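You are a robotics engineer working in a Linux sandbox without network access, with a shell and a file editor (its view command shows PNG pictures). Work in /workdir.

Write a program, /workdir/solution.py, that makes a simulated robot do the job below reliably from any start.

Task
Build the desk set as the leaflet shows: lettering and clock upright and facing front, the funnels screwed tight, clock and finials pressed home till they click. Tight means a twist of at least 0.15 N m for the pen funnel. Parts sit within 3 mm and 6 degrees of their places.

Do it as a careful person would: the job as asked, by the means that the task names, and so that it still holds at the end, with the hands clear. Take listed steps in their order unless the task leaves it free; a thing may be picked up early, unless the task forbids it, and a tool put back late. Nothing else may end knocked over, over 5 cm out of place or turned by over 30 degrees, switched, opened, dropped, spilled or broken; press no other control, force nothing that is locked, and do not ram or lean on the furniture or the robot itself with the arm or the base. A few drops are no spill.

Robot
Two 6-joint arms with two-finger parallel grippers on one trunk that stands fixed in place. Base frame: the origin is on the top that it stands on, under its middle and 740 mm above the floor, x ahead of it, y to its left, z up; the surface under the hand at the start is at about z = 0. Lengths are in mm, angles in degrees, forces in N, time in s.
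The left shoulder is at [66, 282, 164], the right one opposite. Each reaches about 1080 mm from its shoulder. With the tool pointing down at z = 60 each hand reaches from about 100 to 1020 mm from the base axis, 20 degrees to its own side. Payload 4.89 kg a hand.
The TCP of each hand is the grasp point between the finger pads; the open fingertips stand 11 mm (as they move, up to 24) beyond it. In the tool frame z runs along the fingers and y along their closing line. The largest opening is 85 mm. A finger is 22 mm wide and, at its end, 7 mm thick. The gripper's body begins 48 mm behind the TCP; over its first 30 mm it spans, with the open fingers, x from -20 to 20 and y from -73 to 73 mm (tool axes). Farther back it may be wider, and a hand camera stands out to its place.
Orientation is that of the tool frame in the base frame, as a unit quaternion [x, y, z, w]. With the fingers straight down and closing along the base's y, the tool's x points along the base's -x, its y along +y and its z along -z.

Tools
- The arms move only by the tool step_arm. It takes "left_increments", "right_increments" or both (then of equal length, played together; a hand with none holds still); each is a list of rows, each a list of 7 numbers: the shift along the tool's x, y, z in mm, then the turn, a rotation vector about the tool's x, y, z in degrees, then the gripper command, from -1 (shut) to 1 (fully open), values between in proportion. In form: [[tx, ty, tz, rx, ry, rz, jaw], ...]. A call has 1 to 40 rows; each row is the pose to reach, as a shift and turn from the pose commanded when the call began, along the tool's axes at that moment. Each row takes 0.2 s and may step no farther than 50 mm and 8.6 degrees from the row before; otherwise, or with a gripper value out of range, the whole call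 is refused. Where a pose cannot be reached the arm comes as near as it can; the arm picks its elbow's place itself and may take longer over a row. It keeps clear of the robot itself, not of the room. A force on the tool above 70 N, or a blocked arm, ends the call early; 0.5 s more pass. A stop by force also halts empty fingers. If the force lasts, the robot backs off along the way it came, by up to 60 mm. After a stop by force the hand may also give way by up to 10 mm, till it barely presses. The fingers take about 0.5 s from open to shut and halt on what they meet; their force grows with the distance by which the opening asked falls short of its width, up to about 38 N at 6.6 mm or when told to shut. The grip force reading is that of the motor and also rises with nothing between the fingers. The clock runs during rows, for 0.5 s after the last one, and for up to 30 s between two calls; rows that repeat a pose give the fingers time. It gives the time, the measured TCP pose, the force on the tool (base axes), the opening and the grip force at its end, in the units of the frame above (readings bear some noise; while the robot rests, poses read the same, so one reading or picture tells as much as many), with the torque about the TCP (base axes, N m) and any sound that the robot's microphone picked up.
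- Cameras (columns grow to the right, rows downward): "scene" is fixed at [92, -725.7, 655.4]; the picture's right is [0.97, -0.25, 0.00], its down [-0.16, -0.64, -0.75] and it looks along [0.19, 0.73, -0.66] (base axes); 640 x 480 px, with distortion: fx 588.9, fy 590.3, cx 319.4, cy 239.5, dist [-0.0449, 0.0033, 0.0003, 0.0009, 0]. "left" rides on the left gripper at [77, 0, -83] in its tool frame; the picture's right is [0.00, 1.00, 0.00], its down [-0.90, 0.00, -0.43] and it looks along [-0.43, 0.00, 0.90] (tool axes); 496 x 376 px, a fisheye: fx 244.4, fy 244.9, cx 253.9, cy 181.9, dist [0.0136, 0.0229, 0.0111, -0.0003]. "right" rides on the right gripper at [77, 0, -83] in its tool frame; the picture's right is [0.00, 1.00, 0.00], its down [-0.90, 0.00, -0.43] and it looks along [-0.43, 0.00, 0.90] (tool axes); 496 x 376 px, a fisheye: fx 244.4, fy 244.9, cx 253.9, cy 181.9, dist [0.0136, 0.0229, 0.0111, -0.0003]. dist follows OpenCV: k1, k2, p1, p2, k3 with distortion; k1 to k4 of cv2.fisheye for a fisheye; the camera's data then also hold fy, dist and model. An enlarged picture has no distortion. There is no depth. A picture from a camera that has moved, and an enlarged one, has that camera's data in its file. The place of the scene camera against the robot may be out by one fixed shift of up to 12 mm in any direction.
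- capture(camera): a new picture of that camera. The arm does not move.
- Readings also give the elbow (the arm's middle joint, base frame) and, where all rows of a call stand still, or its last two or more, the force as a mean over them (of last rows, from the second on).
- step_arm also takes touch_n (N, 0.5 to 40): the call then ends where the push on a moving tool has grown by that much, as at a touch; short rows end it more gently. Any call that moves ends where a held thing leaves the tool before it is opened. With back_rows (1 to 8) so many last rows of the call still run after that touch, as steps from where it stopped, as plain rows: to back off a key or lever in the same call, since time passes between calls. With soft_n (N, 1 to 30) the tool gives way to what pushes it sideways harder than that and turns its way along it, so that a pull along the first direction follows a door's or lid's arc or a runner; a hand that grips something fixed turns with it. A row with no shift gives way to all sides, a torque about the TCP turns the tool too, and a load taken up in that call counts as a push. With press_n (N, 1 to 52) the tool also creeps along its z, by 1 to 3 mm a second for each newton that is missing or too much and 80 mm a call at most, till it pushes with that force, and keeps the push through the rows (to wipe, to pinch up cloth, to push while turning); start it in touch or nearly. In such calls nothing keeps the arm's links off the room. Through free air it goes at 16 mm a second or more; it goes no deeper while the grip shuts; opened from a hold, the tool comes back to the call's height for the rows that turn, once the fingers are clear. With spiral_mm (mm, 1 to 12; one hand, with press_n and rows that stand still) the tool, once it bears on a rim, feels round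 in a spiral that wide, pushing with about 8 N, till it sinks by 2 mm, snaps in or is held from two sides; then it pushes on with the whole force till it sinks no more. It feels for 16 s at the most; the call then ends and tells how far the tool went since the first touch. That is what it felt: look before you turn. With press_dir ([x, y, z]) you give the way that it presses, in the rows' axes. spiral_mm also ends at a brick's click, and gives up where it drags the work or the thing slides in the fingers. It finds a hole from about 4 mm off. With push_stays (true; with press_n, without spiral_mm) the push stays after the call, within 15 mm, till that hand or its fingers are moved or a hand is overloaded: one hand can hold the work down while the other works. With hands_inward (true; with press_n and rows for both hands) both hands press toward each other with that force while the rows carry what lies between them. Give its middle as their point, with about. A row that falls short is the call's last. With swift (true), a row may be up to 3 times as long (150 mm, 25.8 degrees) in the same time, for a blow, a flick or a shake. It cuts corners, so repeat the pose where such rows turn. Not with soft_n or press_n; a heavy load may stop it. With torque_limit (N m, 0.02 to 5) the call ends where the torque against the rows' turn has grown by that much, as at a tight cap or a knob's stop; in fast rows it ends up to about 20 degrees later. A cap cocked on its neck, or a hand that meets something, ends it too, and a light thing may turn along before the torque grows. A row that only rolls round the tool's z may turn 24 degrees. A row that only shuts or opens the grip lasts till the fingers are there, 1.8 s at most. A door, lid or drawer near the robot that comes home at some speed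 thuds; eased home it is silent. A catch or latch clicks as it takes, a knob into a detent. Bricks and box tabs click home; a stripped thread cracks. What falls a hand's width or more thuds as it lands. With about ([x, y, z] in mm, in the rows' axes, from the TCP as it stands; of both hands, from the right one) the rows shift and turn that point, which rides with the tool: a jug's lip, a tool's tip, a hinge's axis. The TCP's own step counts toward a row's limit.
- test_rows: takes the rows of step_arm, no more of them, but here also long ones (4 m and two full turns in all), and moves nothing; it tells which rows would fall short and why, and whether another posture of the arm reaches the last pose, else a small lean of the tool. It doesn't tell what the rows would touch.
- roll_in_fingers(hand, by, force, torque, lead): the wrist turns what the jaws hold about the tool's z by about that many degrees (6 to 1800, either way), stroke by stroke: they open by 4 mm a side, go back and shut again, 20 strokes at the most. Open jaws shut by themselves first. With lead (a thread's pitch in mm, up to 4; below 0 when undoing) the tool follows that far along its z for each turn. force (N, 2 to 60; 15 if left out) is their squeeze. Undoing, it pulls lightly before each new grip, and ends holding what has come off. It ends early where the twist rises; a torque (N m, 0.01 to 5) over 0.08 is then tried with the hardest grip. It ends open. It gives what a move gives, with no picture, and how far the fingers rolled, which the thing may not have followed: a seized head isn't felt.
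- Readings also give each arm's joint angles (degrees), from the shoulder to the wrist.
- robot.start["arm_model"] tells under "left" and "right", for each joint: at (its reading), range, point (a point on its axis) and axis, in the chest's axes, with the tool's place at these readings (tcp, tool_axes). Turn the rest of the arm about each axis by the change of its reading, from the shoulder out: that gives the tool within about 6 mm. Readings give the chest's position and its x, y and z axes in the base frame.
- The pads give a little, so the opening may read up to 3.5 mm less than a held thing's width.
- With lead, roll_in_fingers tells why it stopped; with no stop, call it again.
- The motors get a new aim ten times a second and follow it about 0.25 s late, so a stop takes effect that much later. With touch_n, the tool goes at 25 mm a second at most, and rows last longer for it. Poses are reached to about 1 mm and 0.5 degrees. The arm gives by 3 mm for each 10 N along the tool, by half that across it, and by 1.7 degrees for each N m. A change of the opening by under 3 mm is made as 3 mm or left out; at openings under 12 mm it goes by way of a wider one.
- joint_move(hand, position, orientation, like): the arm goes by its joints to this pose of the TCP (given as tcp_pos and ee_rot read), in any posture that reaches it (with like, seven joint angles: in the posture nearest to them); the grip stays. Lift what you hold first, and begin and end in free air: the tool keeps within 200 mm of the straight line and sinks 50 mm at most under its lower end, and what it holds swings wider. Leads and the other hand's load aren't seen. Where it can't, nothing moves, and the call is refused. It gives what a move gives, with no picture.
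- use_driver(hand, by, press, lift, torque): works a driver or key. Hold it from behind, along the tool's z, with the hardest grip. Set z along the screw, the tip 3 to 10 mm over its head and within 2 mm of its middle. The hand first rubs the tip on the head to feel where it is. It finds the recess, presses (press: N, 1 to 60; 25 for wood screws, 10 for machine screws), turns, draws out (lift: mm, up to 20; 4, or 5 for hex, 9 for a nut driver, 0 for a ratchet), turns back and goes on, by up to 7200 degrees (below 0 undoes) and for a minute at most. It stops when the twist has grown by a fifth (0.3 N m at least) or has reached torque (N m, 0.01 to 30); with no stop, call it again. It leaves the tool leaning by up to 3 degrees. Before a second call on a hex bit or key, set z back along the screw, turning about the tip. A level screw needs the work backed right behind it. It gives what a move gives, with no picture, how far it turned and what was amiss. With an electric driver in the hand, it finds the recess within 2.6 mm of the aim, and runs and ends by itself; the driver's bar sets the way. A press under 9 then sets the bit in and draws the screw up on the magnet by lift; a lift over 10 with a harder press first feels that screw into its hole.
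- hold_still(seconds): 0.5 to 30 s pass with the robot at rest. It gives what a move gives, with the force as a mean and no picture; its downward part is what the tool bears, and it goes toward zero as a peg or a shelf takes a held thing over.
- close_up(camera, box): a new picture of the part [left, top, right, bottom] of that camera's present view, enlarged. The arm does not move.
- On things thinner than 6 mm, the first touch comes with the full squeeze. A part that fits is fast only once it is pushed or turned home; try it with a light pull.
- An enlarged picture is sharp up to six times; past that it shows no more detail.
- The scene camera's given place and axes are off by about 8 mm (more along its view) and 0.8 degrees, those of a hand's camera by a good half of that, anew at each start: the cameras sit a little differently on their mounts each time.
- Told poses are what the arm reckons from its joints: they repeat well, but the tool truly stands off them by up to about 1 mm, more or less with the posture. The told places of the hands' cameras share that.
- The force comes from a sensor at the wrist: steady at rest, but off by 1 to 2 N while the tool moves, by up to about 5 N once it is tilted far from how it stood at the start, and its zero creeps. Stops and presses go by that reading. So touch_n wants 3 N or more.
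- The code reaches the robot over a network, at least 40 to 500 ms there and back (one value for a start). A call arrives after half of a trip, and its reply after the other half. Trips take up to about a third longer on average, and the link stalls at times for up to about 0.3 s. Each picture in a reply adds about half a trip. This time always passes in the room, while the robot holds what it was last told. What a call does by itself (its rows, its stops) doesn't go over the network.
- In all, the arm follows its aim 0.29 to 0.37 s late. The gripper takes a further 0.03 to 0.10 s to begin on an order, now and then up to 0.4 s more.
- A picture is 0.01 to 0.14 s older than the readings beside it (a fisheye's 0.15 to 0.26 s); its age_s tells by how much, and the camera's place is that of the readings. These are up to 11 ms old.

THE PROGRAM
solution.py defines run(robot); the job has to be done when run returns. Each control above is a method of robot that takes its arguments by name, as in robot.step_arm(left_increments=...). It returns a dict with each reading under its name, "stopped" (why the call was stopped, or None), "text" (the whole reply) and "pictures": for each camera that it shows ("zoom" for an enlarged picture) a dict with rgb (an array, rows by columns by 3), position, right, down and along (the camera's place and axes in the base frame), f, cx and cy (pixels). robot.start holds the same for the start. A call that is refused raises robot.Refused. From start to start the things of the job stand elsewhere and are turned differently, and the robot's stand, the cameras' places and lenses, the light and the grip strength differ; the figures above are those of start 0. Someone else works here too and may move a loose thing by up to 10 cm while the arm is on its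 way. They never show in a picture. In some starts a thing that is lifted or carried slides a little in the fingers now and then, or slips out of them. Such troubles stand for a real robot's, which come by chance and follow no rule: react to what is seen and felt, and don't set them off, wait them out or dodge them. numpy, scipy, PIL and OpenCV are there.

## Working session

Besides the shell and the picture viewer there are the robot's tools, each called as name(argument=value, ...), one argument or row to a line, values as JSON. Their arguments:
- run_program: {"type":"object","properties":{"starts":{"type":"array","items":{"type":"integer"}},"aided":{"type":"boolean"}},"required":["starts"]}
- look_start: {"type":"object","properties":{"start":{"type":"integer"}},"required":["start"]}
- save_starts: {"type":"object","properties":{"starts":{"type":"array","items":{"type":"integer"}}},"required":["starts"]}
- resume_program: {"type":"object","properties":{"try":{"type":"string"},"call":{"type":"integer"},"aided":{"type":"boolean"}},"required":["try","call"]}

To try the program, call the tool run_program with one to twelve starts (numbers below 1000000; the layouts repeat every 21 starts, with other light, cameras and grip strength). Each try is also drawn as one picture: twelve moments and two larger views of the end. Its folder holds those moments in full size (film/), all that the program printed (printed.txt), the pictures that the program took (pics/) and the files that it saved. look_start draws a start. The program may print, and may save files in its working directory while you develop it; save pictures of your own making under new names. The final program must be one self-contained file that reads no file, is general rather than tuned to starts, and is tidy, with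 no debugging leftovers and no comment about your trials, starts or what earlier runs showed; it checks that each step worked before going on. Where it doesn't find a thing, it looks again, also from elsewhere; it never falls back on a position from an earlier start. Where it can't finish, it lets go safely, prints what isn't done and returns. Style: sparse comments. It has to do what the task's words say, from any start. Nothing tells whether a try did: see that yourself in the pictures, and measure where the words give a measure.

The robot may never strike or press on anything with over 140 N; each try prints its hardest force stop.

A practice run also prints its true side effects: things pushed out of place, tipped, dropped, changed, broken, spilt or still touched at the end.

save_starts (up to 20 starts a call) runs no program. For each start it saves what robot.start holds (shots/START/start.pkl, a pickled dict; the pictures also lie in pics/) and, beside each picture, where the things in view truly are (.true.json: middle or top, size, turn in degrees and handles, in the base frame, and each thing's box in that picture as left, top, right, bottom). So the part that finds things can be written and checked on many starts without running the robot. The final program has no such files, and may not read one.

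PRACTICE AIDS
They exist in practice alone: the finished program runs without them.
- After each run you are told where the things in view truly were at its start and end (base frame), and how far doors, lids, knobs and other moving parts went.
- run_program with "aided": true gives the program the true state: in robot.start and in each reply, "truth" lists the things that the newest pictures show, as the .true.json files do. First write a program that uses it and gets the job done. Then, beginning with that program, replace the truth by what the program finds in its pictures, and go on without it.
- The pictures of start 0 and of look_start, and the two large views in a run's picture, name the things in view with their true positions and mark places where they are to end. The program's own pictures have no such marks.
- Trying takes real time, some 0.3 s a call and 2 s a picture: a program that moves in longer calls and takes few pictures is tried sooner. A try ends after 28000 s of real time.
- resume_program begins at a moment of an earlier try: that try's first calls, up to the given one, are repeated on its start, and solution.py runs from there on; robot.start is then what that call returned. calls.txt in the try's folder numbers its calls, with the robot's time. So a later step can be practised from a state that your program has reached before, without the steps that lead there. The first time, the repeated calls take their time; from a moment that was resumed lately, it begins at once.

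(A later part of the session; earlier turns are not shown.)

```bash
cd /workdir && ls && ls dev && wc -l dev/p[0-9]_*.py solution.py
```

```text
dev
pics
py
runs
shots
solution.py
start0
tab.py
an4.py
an5.py
build.sh
dims.py
ed.py
fake.py
load.py
mont.py
ov.py
p0_dbg.py
p1_core.py
p2_arm.py
p3_view.py
p4_kinds.py
p4_sight.py
p4_tfind.py
p5_space.py
p6_plan.py
p7_work.py
p8_dbg.py
resume.sh
show.py
tclock.py
tfind.py
tplan.py
tplan2.py
why.py
x1.py
x2.py
x3.py
x4.py
x5.py
x6.py
x7.py
x8.py
xlib.py
xlib2.py
    46 dev/p0_dbg.py
    93 dev/p1_core.py
   215 dev/p2_arm.py
   102 dev/p3_view.py
   211 dev/p4_kinds.py
   217 dev/p4_sight.py
   231 dev/p4_tfind.py
   172 dev/p5_space.py
   230 dev/p6_plan.py
   623 dev/p7_work.py
     5 dev/p8_dbg.py
  2145 solution.py
  4290 total
```

```bash
cd /workdir && cat dev/p0_dbg.py dev/p1_core.py dev/p2_arm.py dev/p8_dbg.py dev/build.sh
```

```text
import pickle, time, base64, types  # dbg
import numpy as np  # dbg
np.set_printoptions(precision=2, suppress=True, linewidth=200)  # dbg
SAVED, CLOCKS, CALLS, RESUME, TRUTH = {}, [], [0], None, {}  # dbg
STEPS, STOP, SKIP, TROUBLES, CARRIES = [], None, (), 7, 70
def exit(): raise SystemExit  # dbg
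def log(*a): print('%4.0f' % CLOCKS[-1] if CLOCKS else '', *a)  # dbg
def keep(v, name, things=()):  # dbg
    import cv2  # dbg
    SAVED['%03d %s' % (sum('tool' in d for d in SAVED.values()), name)] = dict(png=cv2.imencode('.png', v.rgb)[1], f=v.f, centre=v.centre, tool=v.tool, width=v.width, name=v.hand.name, lens=v.hand.lens, white=v.hand.white,  # dbg
        things=[(t.kind.name, t.pose_in(v).copy(), t.sunk, t.holder is v.hand) for t in things])  # dbg
class Counted:  # dbg
    def __init__(self, robot):  # dbg
        self.robot, self.Refused, self.start = robot, robot.Refused, dict(robot.start)  # dbg
        if RESUME:  # dbg
            self.start.update(RESUME['start']); CALLS[0] = RESUME['call']  # dbg
    def __getattr__(self, name):  # dbg
        def call(**kw):  # dbg
            r = getattr(self.robot, name)(**kw); CALLS[0] += 1  # dbg
            if r.get('truth'): TRUTH['last'] = r['truth']  # dbg
            return r  # dbg
        return call  # dbg
def mark(cell, steps, name, **more):  # dbg
    ts = cell.things  # dbg
    at = lambda t: next((k for k, u in enumerate(ts) if u is t), None)  # dbg
    s = cell.robot.start  # dbg
    SAVED['ckpt %d %s' % (CALLS[0], name)] = dict(call=CALLS[0], more=more, fixed=list(cell.fixed), base=at(cell.base),  # dbg
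        start=dict(arm_model=s['arm_model'], pictures={n: {**s['pictures'][n], 'rgb': s['pictures'][n]['rgb'] * 0} for n in ('left', 'right')}),  # dbg
        things=[(t.kind.name, t.T.copy(), t.sunk, at(t.seat), t.settled) for t in ts], steps=[(at(p.thing), p.done) for p in steps],  # dbg
        hands=[(h.lens, h.white, list(h.mounts), h.asked, h.held and (at(h.held.thing), h.held.pose, h.held.width)) for h in cell.hands])  # dbg
    log('ckpt', CALLS[0], name)  # dbg
def restore(cell, steps):  # dbg
    R = RESUME  # dbg
    kinds = {k.name: k for k in globals().values() if isinstance(k, Kind)}  # dbg
    ts = cell.things = [Thing(kinds[n], T, sunk) for n, T, sunk, _, _ in R['things']]  # dbg
    get = lambda k: None if k is None else ts[k]  # dbg
    for t, (*_, seat, settled) in zip(ts, R['things']): t.seat, t.settled, t.oriented = get(seat), settled, seat == R['base']  # dbg
    for p, (k, done) in zip(steps, R['steps']): p.thing, p.done = get(k), done  # dbg
    cell.base, cell.fixed = get(R['base']), R['fixed']  # dbg
    for h in cell.hands: h.calibrated = True  # dbg
    for h, (h.lens, h.white, h.mounts, h.asked, held) in zip(cell.hands, R['hands']):  # dbg
        if held: h.held = Load(ts[held[0]], *held[1:]); ts[held[0]].holder = h; ts[held[0]].oriented = True  # dbg
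    return R['more']  # dbg
def truths(*words):  # dbg
    for t in TRUTH.get('last', ()):  # dbg
        if any(w in t['name'] for w in words): log('    true', t['name'], t['centre'], 'yaw', t['yaw'], 'tilt', t['tilt'])  # dbg
"""Builds the desk set in the leaflet's order with two arms, guided by the hand cameras."""
import itertools
from collections import Counter

import cv2
import numpy as np
from scipy.optimize import least_squares
from scipy.spatial.transform import Rotation

X, Y, Z = np.eye(3)


class Trouble(Exception):
    """A step did not work; the caller may try it again."""


class Lost(Trouble):
    """A thing is not where it was seen."""


# ---------------------------------------------------------------- frames

def frame(p=(0, 0, 0), R=np.eye(3)):
    T = np.eye(4)
    T[:3, :3], T[:3, 3] = R, p
    return T


def shift(x=0.0, y=0.0, z=0.0):
    return frame((x, y, z))


def turn(axis, degrees):
    return frame(R=cv2.Rodrigues(np.asarray(axis, float) * np.radians(degrees))[0])


def inv(T):
    return frame(-T[:3, :3].T @ T[:3, 3], T[:3, :3].T)


def apply(T, points):
    return np.asarray(points, float) @ T[:3, :3].T + T[:3, 3]


def unit(v):
    return v / (np.linalg.norm(v, axis=-1, keepdims=True) + 1e-12)


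def rotvec(R):
    return np.degrees(Rotation.from_matrix(R[:3, :3]).as_rotvec())


def twist(v):
    """The frame with shift v[:3] and rotation vector v[3:] (degrees)."""
    return frame(v[:3], turn(v[3:], 1)[:3, :3])


def untwist(T):
    return np.r_[T[:3, 3], rotvec(T)]


def moved(T, v):
    return frame(T[:3, 3] + v, T[:3, :3])


def yaw_of(T):
    return np.degrees(np.arctan2(T[1, 0], T[0, 0]))


def angle_between(a, b):
    return np.degrees(np.arccos(np.clip(unit(a) @ unit(b), -1, 1)))


def wrap(degrees, period=360):
    return (degrees + period / 2) % period - period / 2


def heading(degrees):
    return np.array([np.cos(np.radians(degrees)), np.sin(np.radians(degrees)), 0])


def upright(p, yaw=0.0):
    return frame(p) @ turn(Z, yaw)


DOWN = turn(Y, 180)


def line(A, B, step=45.0, degrees=7.5):
    """Poses from A (left out) to B, no farther apart than the given steps."""
    v = untwist(inv(A) @ B)
    n = int(np.ceil(max(np.linalg.norm(v[:3]) / step, np.linalg.norm(v[3:]) / degrees, 1)))
    return [A @ twist(v * k / n) for k in range(1, n + 1)]


# ---------------------------------------------------------------- arm model

OPEN, EMPTY = 85.0, 0.8
JOINT_RANGE = np.array([[-165, 165], [-90, 107], [12, 161], [-61, 268], [12, 165], [-172, 172]], float)
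LENS = frame((76.7, 0, -82.9), np.c_[[0, 1, 0], [-0.9027, 0, -0.4302], [-0.4302, 0, 0.9027]])
LENS[:3, :3] = Rotation.from_matrix(LENS[:3, :3]).as_matrix()


def tip(width):
    """How far the fingertips stand beyond the TCP at this opening."""
    return np.sqrt(57.15 ** 2 - (width / 2 - 5.7) ** 2) - 32.7


def beads(a, b, radius, n):
    return np.c_[np.linspace(a, b, n), np.full(n, radius)]


def finger_beads(width):
    """Spheres that fill both fingers and their links, in the tool frame."""
    y, t = width / 2, tip(width)
    knuckle = np.array([0, y + 22.5 + 31 * (1 - width / OPEN) * (1 - 0.1 * width / OPEN) - 4, t - 95 + 6 * (1 - width / OPEN)])
    side = [beads((x, y + 3.6, t - 3.6), (x, y + 3.6, t - 35), 3.6, 8) for x in (-7.4, 0, 7.4)]
    side += [beads((x, y + 1, t - 1.4), (x, y + 4, t - 1.4), 1.0, 2) for x in (-8.6, 8.6)]
    side += [beads((0, y + 5.5, t - 12), (0, y + 6, t - 36), 5.5, 5)]
    for x in (-7, 7):
        side += [beads((x, y + 8, t - 45), (x, y + 25, t - 50), 7.5, 3),
                 beads((x, y + 25, t - 50), knuckle + (x, 0, 0), 7.5, 6),
                 beads((x * 1.8, y + 6, t - 47), (x * 1.8, 13, -77), 7, 6)]
    side = np.vstack(side)
    return np.vstack([side, side * [1, -1, 1, 1]])


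PALM = np.vstack([beads((0, 0, -66), (0, 0, -66), 20, 1), beads((0, -26, -84), (0, 26, -84), 22, 4),
                  beads((0, 0, -118), (0, 0, -150), 43, 3), beads((-41, 0, -90), (-41, 0, -108), 20, 2),
                  beads((82, -3, -96), (82, 3, -96), 22, 2), beads((45, 0, -118), (66, 0, -108), 13, 3)])


def link_beads():
    """Spheres round the arm as weights on its foot, elbow, wrist and four axes, with their radii."""
    foot, elbow, wrist, up, n, a, z = np.eye(7)
    w = wrist + 134 * n
    upper = [beads(foot - 160 * up, foot - 160 * up, 77, 1), beads(foot - 110 * up, foot + 10 * up, 62, 4),
             beads(foot + 50 * n, foot + 155 * n, 63, 4), beads(foot + 138 * n, elbow + 138 * n, 53, 12)]
    fore = [beads(elbow + 150 * n, elbow + 10 * n, 62, 4), beads(elbow + 7 * n, wrist + 7 * n, 44, 12)]
    hand = [beads(wrist - 10 * n, w, 45, 5), beads(w - 25 * a, w + 100 * a, 45, 5),
            beads(w + 100 * a - 25 * z, w + 100 * a + 90 * z, 44, 5)]
    return np.vstack(upper + fore + hand)


LINKS = link_beads()
UPPER, FORE, WRIST = slice(0, 21), slice(21, 37), slice(37, 52)


def dot(a, b):
    return np.sum(a * b, axis=-1, keepdims=True)


def level_axes(q1):
    return (np.concatenate(v, -1) for v in ([np.cos(q1), np.sin(q1), 0 * q1], [-np.sin(q1), np.cos(q1), 0 * q1]))


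class Arm:
    """Kinematics of one arm, for single poses or stacks; the left arm is the right one's mirror image."""

    def __init__(self, foot):
        self.foot = np.array([foot[0], -abs(foot[1]), 164.0])
        self.mirror = np.array([1, -np.sign(foot[1]), 1.0])

    def chain(self, q):
        q1, q2, q3, q4, q5, q6 = np.split(np.radians(q), 6, axis=-1)
        u, n = level_axes(q1)
        elbow = self.foot + 425 * (np.sin(q2) * u + np.cos(q2) * Z)
        wrist = elbow + 392 * (np.sin(q2 + q3) * u + np.cos(q2 + q3) * Z)
        pitch = q2 + q3 - q4
        a = np.cos(pitch) * u - np.sin(pitch) * Z
        z = -np.sin(q5) * (np.cos(pitch) * Z + np.sin(pitch) * u) + np.cos(q5) * n
        x = -a * np.cos(q6) - np.cross(z, a) * np.sin(q6)
        return np.stack([self.foot + 0 * n, elbow, wrist, Z + 0 * n, n, a, z, x], -2) * self.mirror

    def pose(self, q):
        _, _, wrist, _, n, a, z, x = np.moveaxis(self.chain(q), -2, 0)
        T = np.zeros(x.shape[:-1] + (4, 4))
        T[..., :3, :], T[..., 3, 3] = np.stack([x, np.cross(z, x), z, wrist + 134 * n + 100 * a + 242 * z], -1), 1
        return T

    def joints(self, T):
        """The elbow-up joint angles for tool poses; NaN where they are out of range."""
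        x, z = T[..., :3, 0] * self.mirror, T[..., :3, 2] * self.mirror
        w = T[..., :3, 3] * self.mirror - 242 * z - self.foot
        reach = np.maximum(np.hypot(w[..., :1], w[..., 1:2]), 135)
        q1 = np.arctan2(w[..., 1:2], w[..., :1]) - np.arcsin(134 / reach)
        u, n = level_axes(q1)
        a = unit(np.cross(z, n))
        r, h = dot(w - 100 * a, u), dot(w - 100 * a, Z)
        bend = np.clip((r * r + h * h - 425 ** 2 - 392 ** 2) / (2 * 425 * 392), -1, 1)
        q3 = np.arccos(bend)
        q2 = np.arctan2(r, h) - np.arctan2(392 * np.sin(q3), 425 + 392 * bend)
        q = np.degrees(np.concatenate([q1, q2, q3, q2 + q3 - np.arctan2(-dot(a, Z), dot(a, u)),
                                       np.arccos(np.clip(dot(z, n), -1, 1)),
                                       np.arctan2(-dot(x, np.cross(z, a)), -dot(x, a))], -1))
        q[..., 0], q[..., 3] = wrap(q[..., 0]), wrap(q[..., 3] - 103) + 103
        fine = np.all((q >= JOINT_RANGE[:, 0]) & (q <= JOINT_RANGE[:, 1]), axis=-1, keepdims=True) & (reach > 150)
        return np.where(fine, q, np.nan)

    def links(self, q):
        return with_radii(LINKS[:, :7] @ self.chain(q)[..., :7, :], LINKS[:, 7])


def with_radii(centres, radii):
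    return np.concatenate([centres, np.broadcast_to(radii[:, None], centres.shape[:-1] + (1,))], -1)


def carried(T, spheres):
    return with_radii(spheres[:, :3] @ np.swapaxes(T[..., :3, :3], -1, -2) + T[..., None, :3, 3], spheres[:, 3])


def gap_between(a, b):
    """The least distance between two sets of spheres, or between each pair of two stacks of sets."""
    p, q = a[..., :3], np.swapaxes(b[..., :3], -1, -2)
    d = np.sqrt(np.abs(dot(p, p) + np.sum(q * q, axis=-2, keepdims=True) - 2 * p @ q))
    return (d - a[..., 3:] - b[..., None, :, 3]).min((-1, -2))


def block(low, high, T=np.eye(4)):
    low, high = np.array(low, float), np.array(high, float)
    return T @ frame((low + high) / 2), (high - low) / 2


def rod(radius, low, high, x=0.0, y=0.0):
    return shift(x, y, (low + high) / 2), np.array([radius, (high - low) / 2])


def block_gap(blocks, spheres, far=60.0):
    """The least distance, up to far, from blocks and rods to a set of spheres or to each set of a stack."""
    flat = spheres.reshape(-1, 4)
    centres, least = np.ascontiguousarray(flat[:, :3].T), np.full(len(flat), far)
    low, high = (flat[:, :3] - flat[:, 3:]).min(0) - far, (flat[:, :3] + flat[:, 3:]).max(0) + far
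    for T, half in blocks:
        extent = np.abs(T[:3, :3]) @ half[[0, -2, -1]]
        if np.all((T[:3, 3] + extent > low) & (T[:3, 3] - extent < high)):
            d = np.abs(T[:3, :3].T @ (centres - T[:3, 3:]))
            d = (d if len(half) == 3 else np.array([np.hypot(d[0], d[1]), d[2]])) - half[:, None]
            distance = np.sqrt((np.maximum(d, 0) ** 2).sum(0)) + np.minimum(d.max(0), 0)
            least = np.minimum(least, distance - flat[:, 3])
    return least.reshape(spheres.shape[:-1]).min(-1)


TRUNK = [block((-50, -50, 0), (50, 50, 92)), block((-130, -28, 85), (68, 28, 114)),
         block((-26, -26, 0), (26, 26, 1100), shift(z=100) @ turn(Y, -15))]
TABLE = block((-2000, -2000, -500), (2000, 2000, 0))


class Hand:
    """One arm's controls and readings."""

    def __init__(self, robot, name):
        self.robot, self.name = robot, name
        self.arm = Arm(robot.start['arm_model'][name]['point'][0])
        self.optics = robot.start['pictures'][name]
        self.reply, self.sounds = robot.start, ''
        self.lens, self.calibrated, self.mounts, self.white = LENS.copy(), False, [], None
        self.asked, self.held = OPEN, None

    def read(self, what):
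        return np.array(self.reply[f'{self.name}_{what}'], float)

    @property
    def T(self):
        return frame(self.read('tcp_pos'), Rotation.from_quat(self.read('ee_rot')).as_matrix())

    @property
    def width(self):
        return float(self.read('gripper_width'))

    @property
    def q(self):
        return np.delete(self.read('joint angles'), 2)

    def rows(self, poses, width):
        jaw, here = float(np.clip(width / 42.5 - 1, -1, 1)), inv(self.T)
        return {f'{self.name}_increments': [[*map(float, untwist(here @ P)), jaw] for P in poses]}

    def note(self, reply):
        self.reply = reply
        CLOCKS.append(reply['t'])  # dbg
        for k in set(reply) - set(self.robot.start) - {'stopped'}:  # dbg
            if not any(w in k for w in ('joints allow', 'mean force', 'stopped in row')): log('    reply', k, str(reply[k])[:150])  # dbg
        self.sounds += ' '.join(str(v) for k, v in reply.items() if 'sound' in k or 'hear' in k)
        return reply['stopped'] or next((k for k in reply if 'out of reach' in k), None)

    def play(self, poses, width=None, **options):
        """Runs through the poses; returns why it stopped early, or None."""
        self.asked = self.asked if width is None else width
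        poses = poses if options else poses + poses[-1:] * 2
        while poses:
            poses = [P for A, B in zip([self.T, *poses], poses) for P in line(A, B, 48.0, 7.6)]
            n, here = 1, inv(self.T)
            while n < min(40, len(poses)) and np.linalg.norm(rotvec(here @ poses[n])) < 95:
                n += 1
            why = self.note(self.robot.step_arm(**self.rows(poses[:n], self.asked), **options))
            if self.held and (self.width < EMPTY or 'left the tool' in (why or '')):
                raise Trouble(f'the {self.held.thing.kind.name} slipped')
            if why:
                return why
            poses = poses[n:]
        return None

    def move(self, goal, width=None, step=44.0, **options):
        return self.play(line(self.T, goal, step), width, **options)

    def jaws(self, width):
        self.play([self.T], width)
        return self.width
_run = run  # dbg
def run(robot):  # dbg
    try: _run(robot)  # dbg
    except SystemExit: pass  # dbg
    finally: pickle.dump(SAVED, open('x.pkl', 'wb'))  # dbg
#!/bin/bash
# -f: final build without the debugging lines
cd /workdir/dev
if [ "$1" = "-f" ]; then cat p[1-9]_*.py | grep -v '# dbg$' > ../solution.py; else cat p[0-9]_*.py "$@" > ../solution.py; fi
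python3 -c "import ast;ast.parse(open('/workdir/solution.py').read())"
```

```bash
cd /workdir && cat dev/p3_view.py dev/p4_kinds.py
```

```text
# ---------------------------------------------------------------- pictures

PLAIN, GOLD, WOOD, RED, GREEN, DARK, PALE, SLATE = range(8)


def ramp(value, low, high):
    return np.clip((value - low) / (high - low), 0, 1)


def table_colour(views):
    """The colour of the bare table, which fills most of these views."""
    pixels = np.vstack([v.rgb[::6, ::6].reshape(-1, 3) for v in views]).astype(float) + 1
    light = pixels.sum(1)
    pixels = pixels[light > np.percentile(light, 45)]
    return np.median(pixels / pixels[:, 1:2], axis=0) * np.median(pixels[:, 1])


class View:
    """An enlarged, undistorted picture with the pose of the tool that took it."""

    def __init__(self, picture, hand):
        self.rgb, self.f = picture['rgb'], picture['f']
        self.centre = np.array([picture['cx'], picture['cy']])
        axes = Rotation.from_matrix(np.c_[picture['right'], picture['down'], picture['along']]).as_matrix()
        told = frame(picture['position'], axes)
        hand.mounts.append(untwist(inv(hand.T @ LENS) @ told))
        self.tool = told @ inv(LENS @ twist(np.mean(hand.mounts[:18], axis=0)))
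        self.hand, self.width = hand, hand.width
        self.masks = {}

    @property
    def camera(self):
        return self.tool @ self.hand.lens

    def project(self, points, camera=None):
        c = apply(inv(self.camera if camera is None else camera), points)
        return self.centre + self.f * c[..., :2] / np.maximum(c[..., 2:], 1.0)

    def rays(self, uv):
        d = (np.asarray(uv, float) - self.centre) / self.f
        return unit(np.concatenate([d, np.ones(d.shape[:-1] + (1,))], -1) @ self.camera[:3, :3].T)

    def on_level(self, uv, z):
        d, o = self.rays(uv), self.camera[:3, 3]
        return o + d * (z - o[2]) / np.minimum(d[..., 2:], -1e-3)

    def scale(self, point):
        """Pixels to the millimetre at this point."""
        return self.f / max(apply(inv(self.camera), point)[2], 20)

    def shows(self, point, margin=0):
        uv = self.project(point)
        return np.all((uv > margin) & (uv < np.array(self.rgb.shape[1::-1]) - margin))

    @property
    def balanced(self):
        if 'rgb' not in self.masks:
            self.masks['rgb'] = cv2.GaussianBlur(self.rgb / self.hand.white, (0, 0), 0.8).astype(np.float32)
        return self.masks['rgb']

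    def mask(self, colour):
        """How much each pixel looks like this colour, from 0 to 255."""
        if colour not in self.masks:
            r, g, b = np.moveaxis(self.balanced + 0.05, 2, 0)
            warm, yellow, light = np.log(r / g), np.log(g / b), np.maximum(r, g) - 0.05
            gold = ramp(yellow - 1.3 * np.maximum(np.abs(warm - 0.07) - 0.07, 0), 0.07, 0.22)
            soft = {GOLD: gold,
                    WOOD: ramp(warm, 0.06, 0.17) * ramp(yellow, 0.01, 0.08) * (1 - gold),
                    RED: ramp(warm - yellow, 0.3, 0.65),
                    GREEN: ramp(-warm, 0.08, 0.24) * ramp(yellow, -0.02, 0.06),
                    DARK: ramp(-np.log(light + 0.02), 0.95, 1.35) * ramp(np.abs(warm), 0.3, 0.15),
                    PALE: ramp(np.minimum(g, b), 0.55, 0.95) * ramp(yellow, 0.3, 0.15),
                    SLATE: ramp(-yellow, 0.025, 0.065) * ramp(light, 0.95, 0.75) * ramp(np.abs(warm), 0.2, 0.12)}
            self.masks.update({k: np.uint8(255 * m) for k, m in soft.items()})
        return self.masks[colour]

    @property
    def fingers(self):
        if 'fingers' not in self.masks:
            self.masks['fingers'] = cover = np.zeros(self.rgb.shape[:2], np.uint8)
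            spheres = carried(self.tool, finger_beads(self.width))
            for uv, bead in zip(self.project(spheres[:, :3]), spheres):
                cv2.circle(cover, np.int32(uv).tolist(), int((bead[3] + 1.2) * self.scale(bead[:3])), 1, -1)
        return self.masks['fingers']


def snap(hand, points=None, box=None):
    """Takes a close-up that holds all the points, or the given box of the hand camera's picture."""
    optics = hand.optics
    rows, columns = optics['rgb'].shape[:2]
    if box is None:
        c = apply(inv(hand.T @ hand.lens), points)
        angle = np.arctan2(np.hypot(c[:, 0], c[:, 1]), c[:, 2])
        angle = angle * (1 + sum(k * angle ** (2 * i + 2) for i, k in enumerate(optics['dist'])))
        uv = [optics['cx'], optics['cy']] + optics['f'] * angle[:, None] * unit(c[:, :2])
        half = min(max(np.ptp(uv, axis=0).max() / 2, 36), rows / 2 - 1)
        middle = np.clip((uv.min(0) + uv.max(0)) / 2, half, [columns - 1 - half, rows - 1 - half])
        box = np.r_[middle - half, middle + half]
    picture = hand.robot.close_up(camera=hand.name, box=[int(v) for v in box])['pictures']['zoom']
    return View(picture, hand)


# ---------------------------------------------------------------- the things
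# A part's origin is the middle of its foot, z is up and -y is its front. The clock's z points out of its dial.

class Piece:
    """A convex part of a thing, or with a face a flat patch. Higher layers are drawn later; marks tell twin poses apart."""

    def __init__(self, colour, points, layer=0, face=None, trust=1.0, against=None, mark=False):
        self.colour, self.points, self.layer, self.face = colour, np.array(points, float), layer, face
        self.middle, self.trust, self.against, self.mark = self.points.mean(0), trust, against, mark


def lathe(*profile, sides=40):
    rim = np.array([heading(a) for a in np.arange(sides) * 360 / sides])
    return np.vstack([r * rim + z * Z for r, z in profile])


def ball(radius, z):
    return lathe(*[(radius * np.cos(a), z + radius * np.sin(a)) for a in np.linspace(-1.5, 1.5, 17)], sides=28)


def cuboid(low, high):
    return np.unique(np.array(list(itertools.product(*zip(low, high))), float), axis=0)


def plate(x, y, z, half_x, half_y):
    return cuboid((x - half_x, y - half_y, z), (x + half_x, y + half_y, z))


class Grip:
    """The tool's pose in a part's frame: the fingers close across the point, and their tips stand beyond it."""

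    def __init__(self, point, width, beyond, roll, tilt=0, aside=0.0, cost=0.0):
        self.tool = frame(point) @ turn(Z, roll) @ turn(Y, tilt) @ DOWN @ shift(aside, 0, beyond - tip(width))
        self.width, self.cost = width, cost


def corner_grip(point, width, roll, tilt, cost=0.0):
    """A slanting grip with the rounded corner of each pad that leads down the part's axis centred on the point."""
    return Grip(point, width, 4, roll, tilt, 7 * np.sign(tilt), cost)


def slantwise(width, heights, depths, rolls=(0, 180, 10, 190, -10, 170), cost=0.0):
    """Grips that suit a part both lying and standing: the pads' corners reach so deep past its axis when it lies."""
    return [Grip(z * Z + np.sign(tilt) * (4 - depth) * heading(roll), width, 4, roll, tilt, -7 * np.sign(tilt),
                 cost + abs(z - heights[0]) / 3 + 2 * (depths[0] - depth) + abs(wrap(roll, 90)))
            for z in heights for depth in depths for roll in rolls for tilt in (35, 45, 55, -35, -45)]


def crosswise(width, heights, depths, rolls=(0, 180, 10, 190, -10, 170)):
    """Grips that carry a lying part as it lies."""
    return [Grip((0, 0, z), width, beyond, roll, side * tilt,
                 cost=abs(z - heights[0]) / 2 + 2 * (depths[0] - beyond) + abs(wrap(roll, 90)) / 2 + abs(tilt - 90) / 4)
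            for z in heights for beyond in depths for roll in rolls for side in (1, -1) for tilt in (90, 70, 110, 130)]


def leaning(z, width, tilts):
    """Grips on a standing round part that has no room straight above it."""
    return [corner_grip((0, 0, z), width, roll, tilt, abs(tilt) / 5) for roll in range(0, 360, 20) for tilt in tilts]


def endwise(middle, length, depths):
    """Grips on both ends of a lying part."""
    grips = [Grip((0, 0, 0), length, beyond, roll, cost=15 - beyond) for beyond in depths for roll in (90, 270)]
    for grip in grips:
        grip.tool = shift(z=middle) @ turn(Y, 90) @ grip.tool
    return grips


class Kind:
    """What a thing looks like, the room it takes, how it may rest, and how it is held to fit it or to turn it."""

    def __init__(self, name, colours, pieces, blocks=None, ups=(Z,), twins=(), grips=(), turning=(), fixture=False):
        self.name, self.colours, self.pieces, self.fixture = name, colours, pieces, fixture
        self.points = np.vstack([p.points for p in pieces])
        self.low, self.high = self.points.min(0), self.points.max(0)
        self.middle, self.radius = (self.low + self.high) / 2, np.linalg.norm(self.high - self.low) / 2
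        self.blocks = blocks or [block(self.low, self.high)]
        self.round = len(self.blocks[0][1]) == 2
        self.rests = [self.resting(unit(np.array(up, float))) for up in ups]
        self.twins = [frame(self.middle) @ R @ frame(-self.middle) for R in (np.eye(4), *twins)]
        self.grips, self.turning = list(grips), list(turning)
        grid = [np.linspace(a + 2, b - 2, int((b - a) / 14) + 2) for a, b in zip(self.low, self.high)]
        self.beads = np.array([(*p, 2.0) for p in itertools.product(*grid)])

    def resting(self, up):
        """The pose on the level z = 0 with this direction of the part upward and its middle over the origin."""
        R = turn(unit(np.cross(up, Z)) if abs(up[2]) < 0.999 else Y, angle_between(up, Z))
        return moved(R, np.r_[-apply(R, self.middle)[:2], -apply(R, self.points)[:, 2].min()])


class Thing:
    def __init__(self, kind, T, sunk=-50.0, seat=None):
        self.kind, self.T, self.sunk, self.seat = kind, T, sunk, seat
        self.holder, self.settled, self.oriented = None, False, False

    @property
    def pieces(self):
        return [piece for piece in self.kind.pieces if self.oriented or not piece.mark]

    @property
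    def middle(self):
        return apply(self.T, self.kind.middle)

    @property
    def pivot(self):
        """The point of the part about which it may lean: in its hole, if it stands in one."""
        depth = self.sunk - self.T[2, 3]
        return Z * depth / 2 if depth > 0 else self.kind.middle

    def pose_in(self, view):
        return view.tool @ self.holder.held.pose if self.holder is view.hand else self.T

    def middle_in(self, view):
        return apply(self.pose_in(view), self.kind.middle)

    def blocks(self):
        return [(self.T @ T, half) for T, half in self.kind.blocks]


def socket(x, y, half_x, half_y):
    return [Piece(GOLD, plate(x, y, TOP, half_x + 1.15, half_y + 1.15), 1, Z),
            Piece(PLAIN, plate(x, y, TOP, half_x, half_y), 2, Z, against=GOLD)]


def slab(half_x, half_y, top):
    return [Piece(SLATE, cuboid((-half_x, -half_y, 0), (half_x, half_y, top)), trust=0.5),
            Piece(SLATE, plate(0, 0, top, half_x, half_y), 1, Z)]


TOP, STUD_TOP = 22.0, 39.0
CASE_AT, PILLARS_AT, STUDS_AT = (0, 26), [(-46, -34), (46, -34)], [(-88, 18), (88, 18)]
RACK_TOP, BOARD_TOP = 36.0, 12.0
ANY_ROLL, SQUARE = range(0, 360, 15), range(0, 360, 90)
HALF_TURNS = [turn(axis, 180) for axis in (X, Y, Z)]

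FRAMES = socket(*CASE_AT, 29.4, 12.4) + socket(*PILLARS_AT[0], 8.17, 8.17) + socket(*PILLARS_AT[1], 8.17, 8.17)
SOCKETS = Kind('sockets', (GOLD, None), FRAMES, fixture=True)
BASE = Kind('base', (GREEN, None),
            [Piece(GREEN, cuboid((-120, -58, 0), (120, 58, TOP)), trust=0.3), *FRAMES,
             *[Piece(PLAIN, lathe((3, TOP), (3, 37.8), (1.8, STUD_TOP)) + (*at, 0), 3, against=GREEN) for at in STUDS_AT]],
            [block((-120, -58, 0), (120, 58, TOP)), *[rod(3, TOP, STUD_TOP, *at) for at in STUDS_AT]], fixture=True)
RACK = Kind('rack', (SLATE, None), slab(55, 100, RACK_TOP), fixture=True)
BOARD = Kind('board', (SLATE, None), slab(55, 100, BOARD_TOP),
             [block((-55, -100, 0), (55, 100, BOARD_TOP)),
              *[rod(2.5, 0, top, x, y) for x in (-28, 28) for y, top in ((-70, 17), (0, 20), (70, 22))]], fixture=True)
NEXT_DOOR = Kind("neighbour's work", (SLATE, None), slab(105, 50, 37),
                 [block((-120, -58, 0), (120, 70, 38)), block((-110, -38, 0), (110, 70, 120)), block((-130, 55, 0), (200, 600, 170)),
                  block((-25, -45, 0), (310, 600, 12), shift(150) @ turn(Y, -60)), block((230, -45, 0), (400, 600, 200))],
                 fixture=True)
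LEAFLET = Kind('leaflet', (GREEN, None),
               [Piece(GREEN, apply(shift(y=-96.5) @ turn(X, 60), cuboid((58.5, 15.3, 0), (196.7, 81.9, 0))))],
               [block((-213, 0, -12), (213, 310, 3), shift(y=-96.5) @ turn(X, 60)),
                block((-213, -35, 0), (213, 100, 105)), block((-213, 20, 0), (213, 100, 205))], fixture=True)

CASE = Kind('clock case', (WOOD, None),
            [Piece(WOOD, cuboid((-28, -11, 0), (28, 11, 88))),
             Piece(WOOD, apply(shift(0, -11, 60) @ turn(X, 90), lathe((19.6, 0))), 1, -Y, mark=True)],
            ups=(-Y, Z, X), twins=HALF_TURNS,
            grips=[Grip((0, 0, 66), 56, 6, roll) for roll in (90, 270)],
            turning=slantwise(56, (56,), (8.5,), (90, 270)) + crosswise(56, (44, 28, 60), (7,), (90, 270))
            + slantwise(22, (56,), (20,), (0, 180)))
CLOCK = Kind('clock', (GOLD, PALE),
             [Piece(DARK, lathe((17.5, 0), (18.5, 1), (18.5, 7.5)), trust=0.3),
              Piece(GOLD, lathe((22.5, 7.5), (22.5, 14.8), (21, 17))),
              Piece(PALE, lathe((19, 17)), 1, Z, against=GOLD),
              Piece(RED, [(0, 9.9, 17), (-3, 17.1, 17), (3, 17.1, 17)], 2, Z, trust=2, mark=True)],
             [rod(22.5, 0, 17)],
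             grips=[corner_grip((0, 0, 12.4), 45, 90 + roll, tilt, abs(tilt - 50) / 5 + abs(roll) / 4)
                    for roll in (0, 22, -22, 45, -45, 58, -58) for tilt in (35, 42, 50, 57, 63)],
             turning=[Grip((0, 0, 12), 45, 8, roll) for roll in ANY_ROLL] + leaning(6, 45, (20, -20, 35)))
PILLAR = Kind('pillar', (GOLD, None),
              [Piece(GOLD, cuboid((-6.9, -6.9, 0), (6.9, 6.9, 52))),
               Piece(GOLD, plate(4.95, 0, 52, 1.95, 1.38), 1, Z, mark=True),
               Piece(GOLD, cuboid((6.9, -1.38, 17), (6.9, 1.38, 52)), 1, X, trust=0.5, mark=True),
               Piece(GOLD, lathe((2.8, 52), (2.8, 56.2), (1.55, 58)), 2)],
              [block((-7, -7, 0), (7, 7, 52)), rod(2.8, 52, 58)],
              ups=(Z, X), twins=[turn(Z, a) for a in (90, 180, 270)],
              grips=[Grip((0, 0, 42), 14, 10, roll, cost=2 * (roll % 180 > 0)) for roll in SQUARE],
              turning=slantwise(14, (36,), (5,), SQUARE) + crosswise(14, (27, 14, 40), (5,), SQUARE))
SIGN = Kind('sign', (DARK, None),
            [Piece(PLAIN, cuboid((-42.5, -1, 0), (42.5, 1, 34))),
             Piece(DARK, cuboid((-42.5, -1, 0), (42.5, -1, 34)), 1, -Y),
             Piece(PLAIN, plate(0, 0, 34, 42.5, 1), 2, Z)],
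            ups=(-Y,), twins=[turn(Z, 180)],
            grips=[Grip((0, 0, 26), 2, 9, roll) for roll in (0, 180)])
FINIAL = Kind('finial', (GOLD, None),
              [Piece(GOLD, lathe((8, 0), (8, 8.85), (3.6, 11.3))), Piece(GOLD, ball(7.45, 17.4))],
              [rod(8, 0, 25)], ups=(Z, (1, 0, -0.05)),
              grips=[Grip((0, 0, 6), 16, 4, roll) for roll in ANY_ROLL],
              turning=slantwise(16, (16.5, 19), (5.7, 3.7)) + crosswise(16, (11, 3, 20), (5.5, 2.5))
              + endwise(12.4, 25, (5.5, 2.5)) + leaning(6, 16, (20, -20, 35)))
ROSETTE = Kind('rosette', (GOLD, None),
               [Piece(GOLD, lathe((16, 0), (16, 6), (10, 8), (3.5, 9))), Piece(GOLD, lathe((3.46, 9)), 1, Z, trust=0.5)],
               [rod(16, 0, 9)], ups=(Z, (0.67, 0, 0.74)),
               grips=[Grip((0, 0, 4), 32, 3, roll) for roll in ANY_ROLL],
               turning=leaning(5.2, 32, (15, -15, 30, -30, 42, -42)))
FUNNEL = Kind('funnel', (DARK, GOLD),
              [Piece(DARK, lathe((9.1, 0), (11.6, 55.2))), Piece(GOLD, lathe((12.25, 55.2), (12.25, 60))),
               Piece(DARK, lathe((10.55, 60)), 1, Z, against=GOLD)],
              [rod(12, 0, 60)], ups=(Z, (1, 0, 0.045), (1, 0, 0.3), (1, 0, -0.2)),
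              grips=[Grip((0, 0, 50), 24, 12, roll) for roll in ANY_ROLL],
              turning=slantwise(22, (44, 54, 32), (7.5, 4)) + crosswise(22, (36, 48, 22, 12), (7, 3.5))
              + endwise(30, 60, (7, 2)) + leaning(42, 24, (20, -20, 35)))
PEN = Kind('pen', (RED, None),
           [Piece(GOLD, lathe((0.6, 0), (4.4, 14))), Piece(RED, lathe((4.4, 14), (5.2, 30), (5.2, 68))),
            Piece(GOLD, lathe((5.7, 68), (5.7, 72.5))), Piece(RED, lathe((5.2, 72.5), (2.7, 148), (1.2, 150)))],
           [rod(5.7, 0, 150)], ups=((1, 0, 0.0),),
           grips=[Grip((0, 0, 112), 8, 12, roll) for roll in ANY_ROLL] + slantwise(10, (96,), (3,), (0, 180), 20),
           turning=crosswise(11, (70, 45, 95), (4,)))
```

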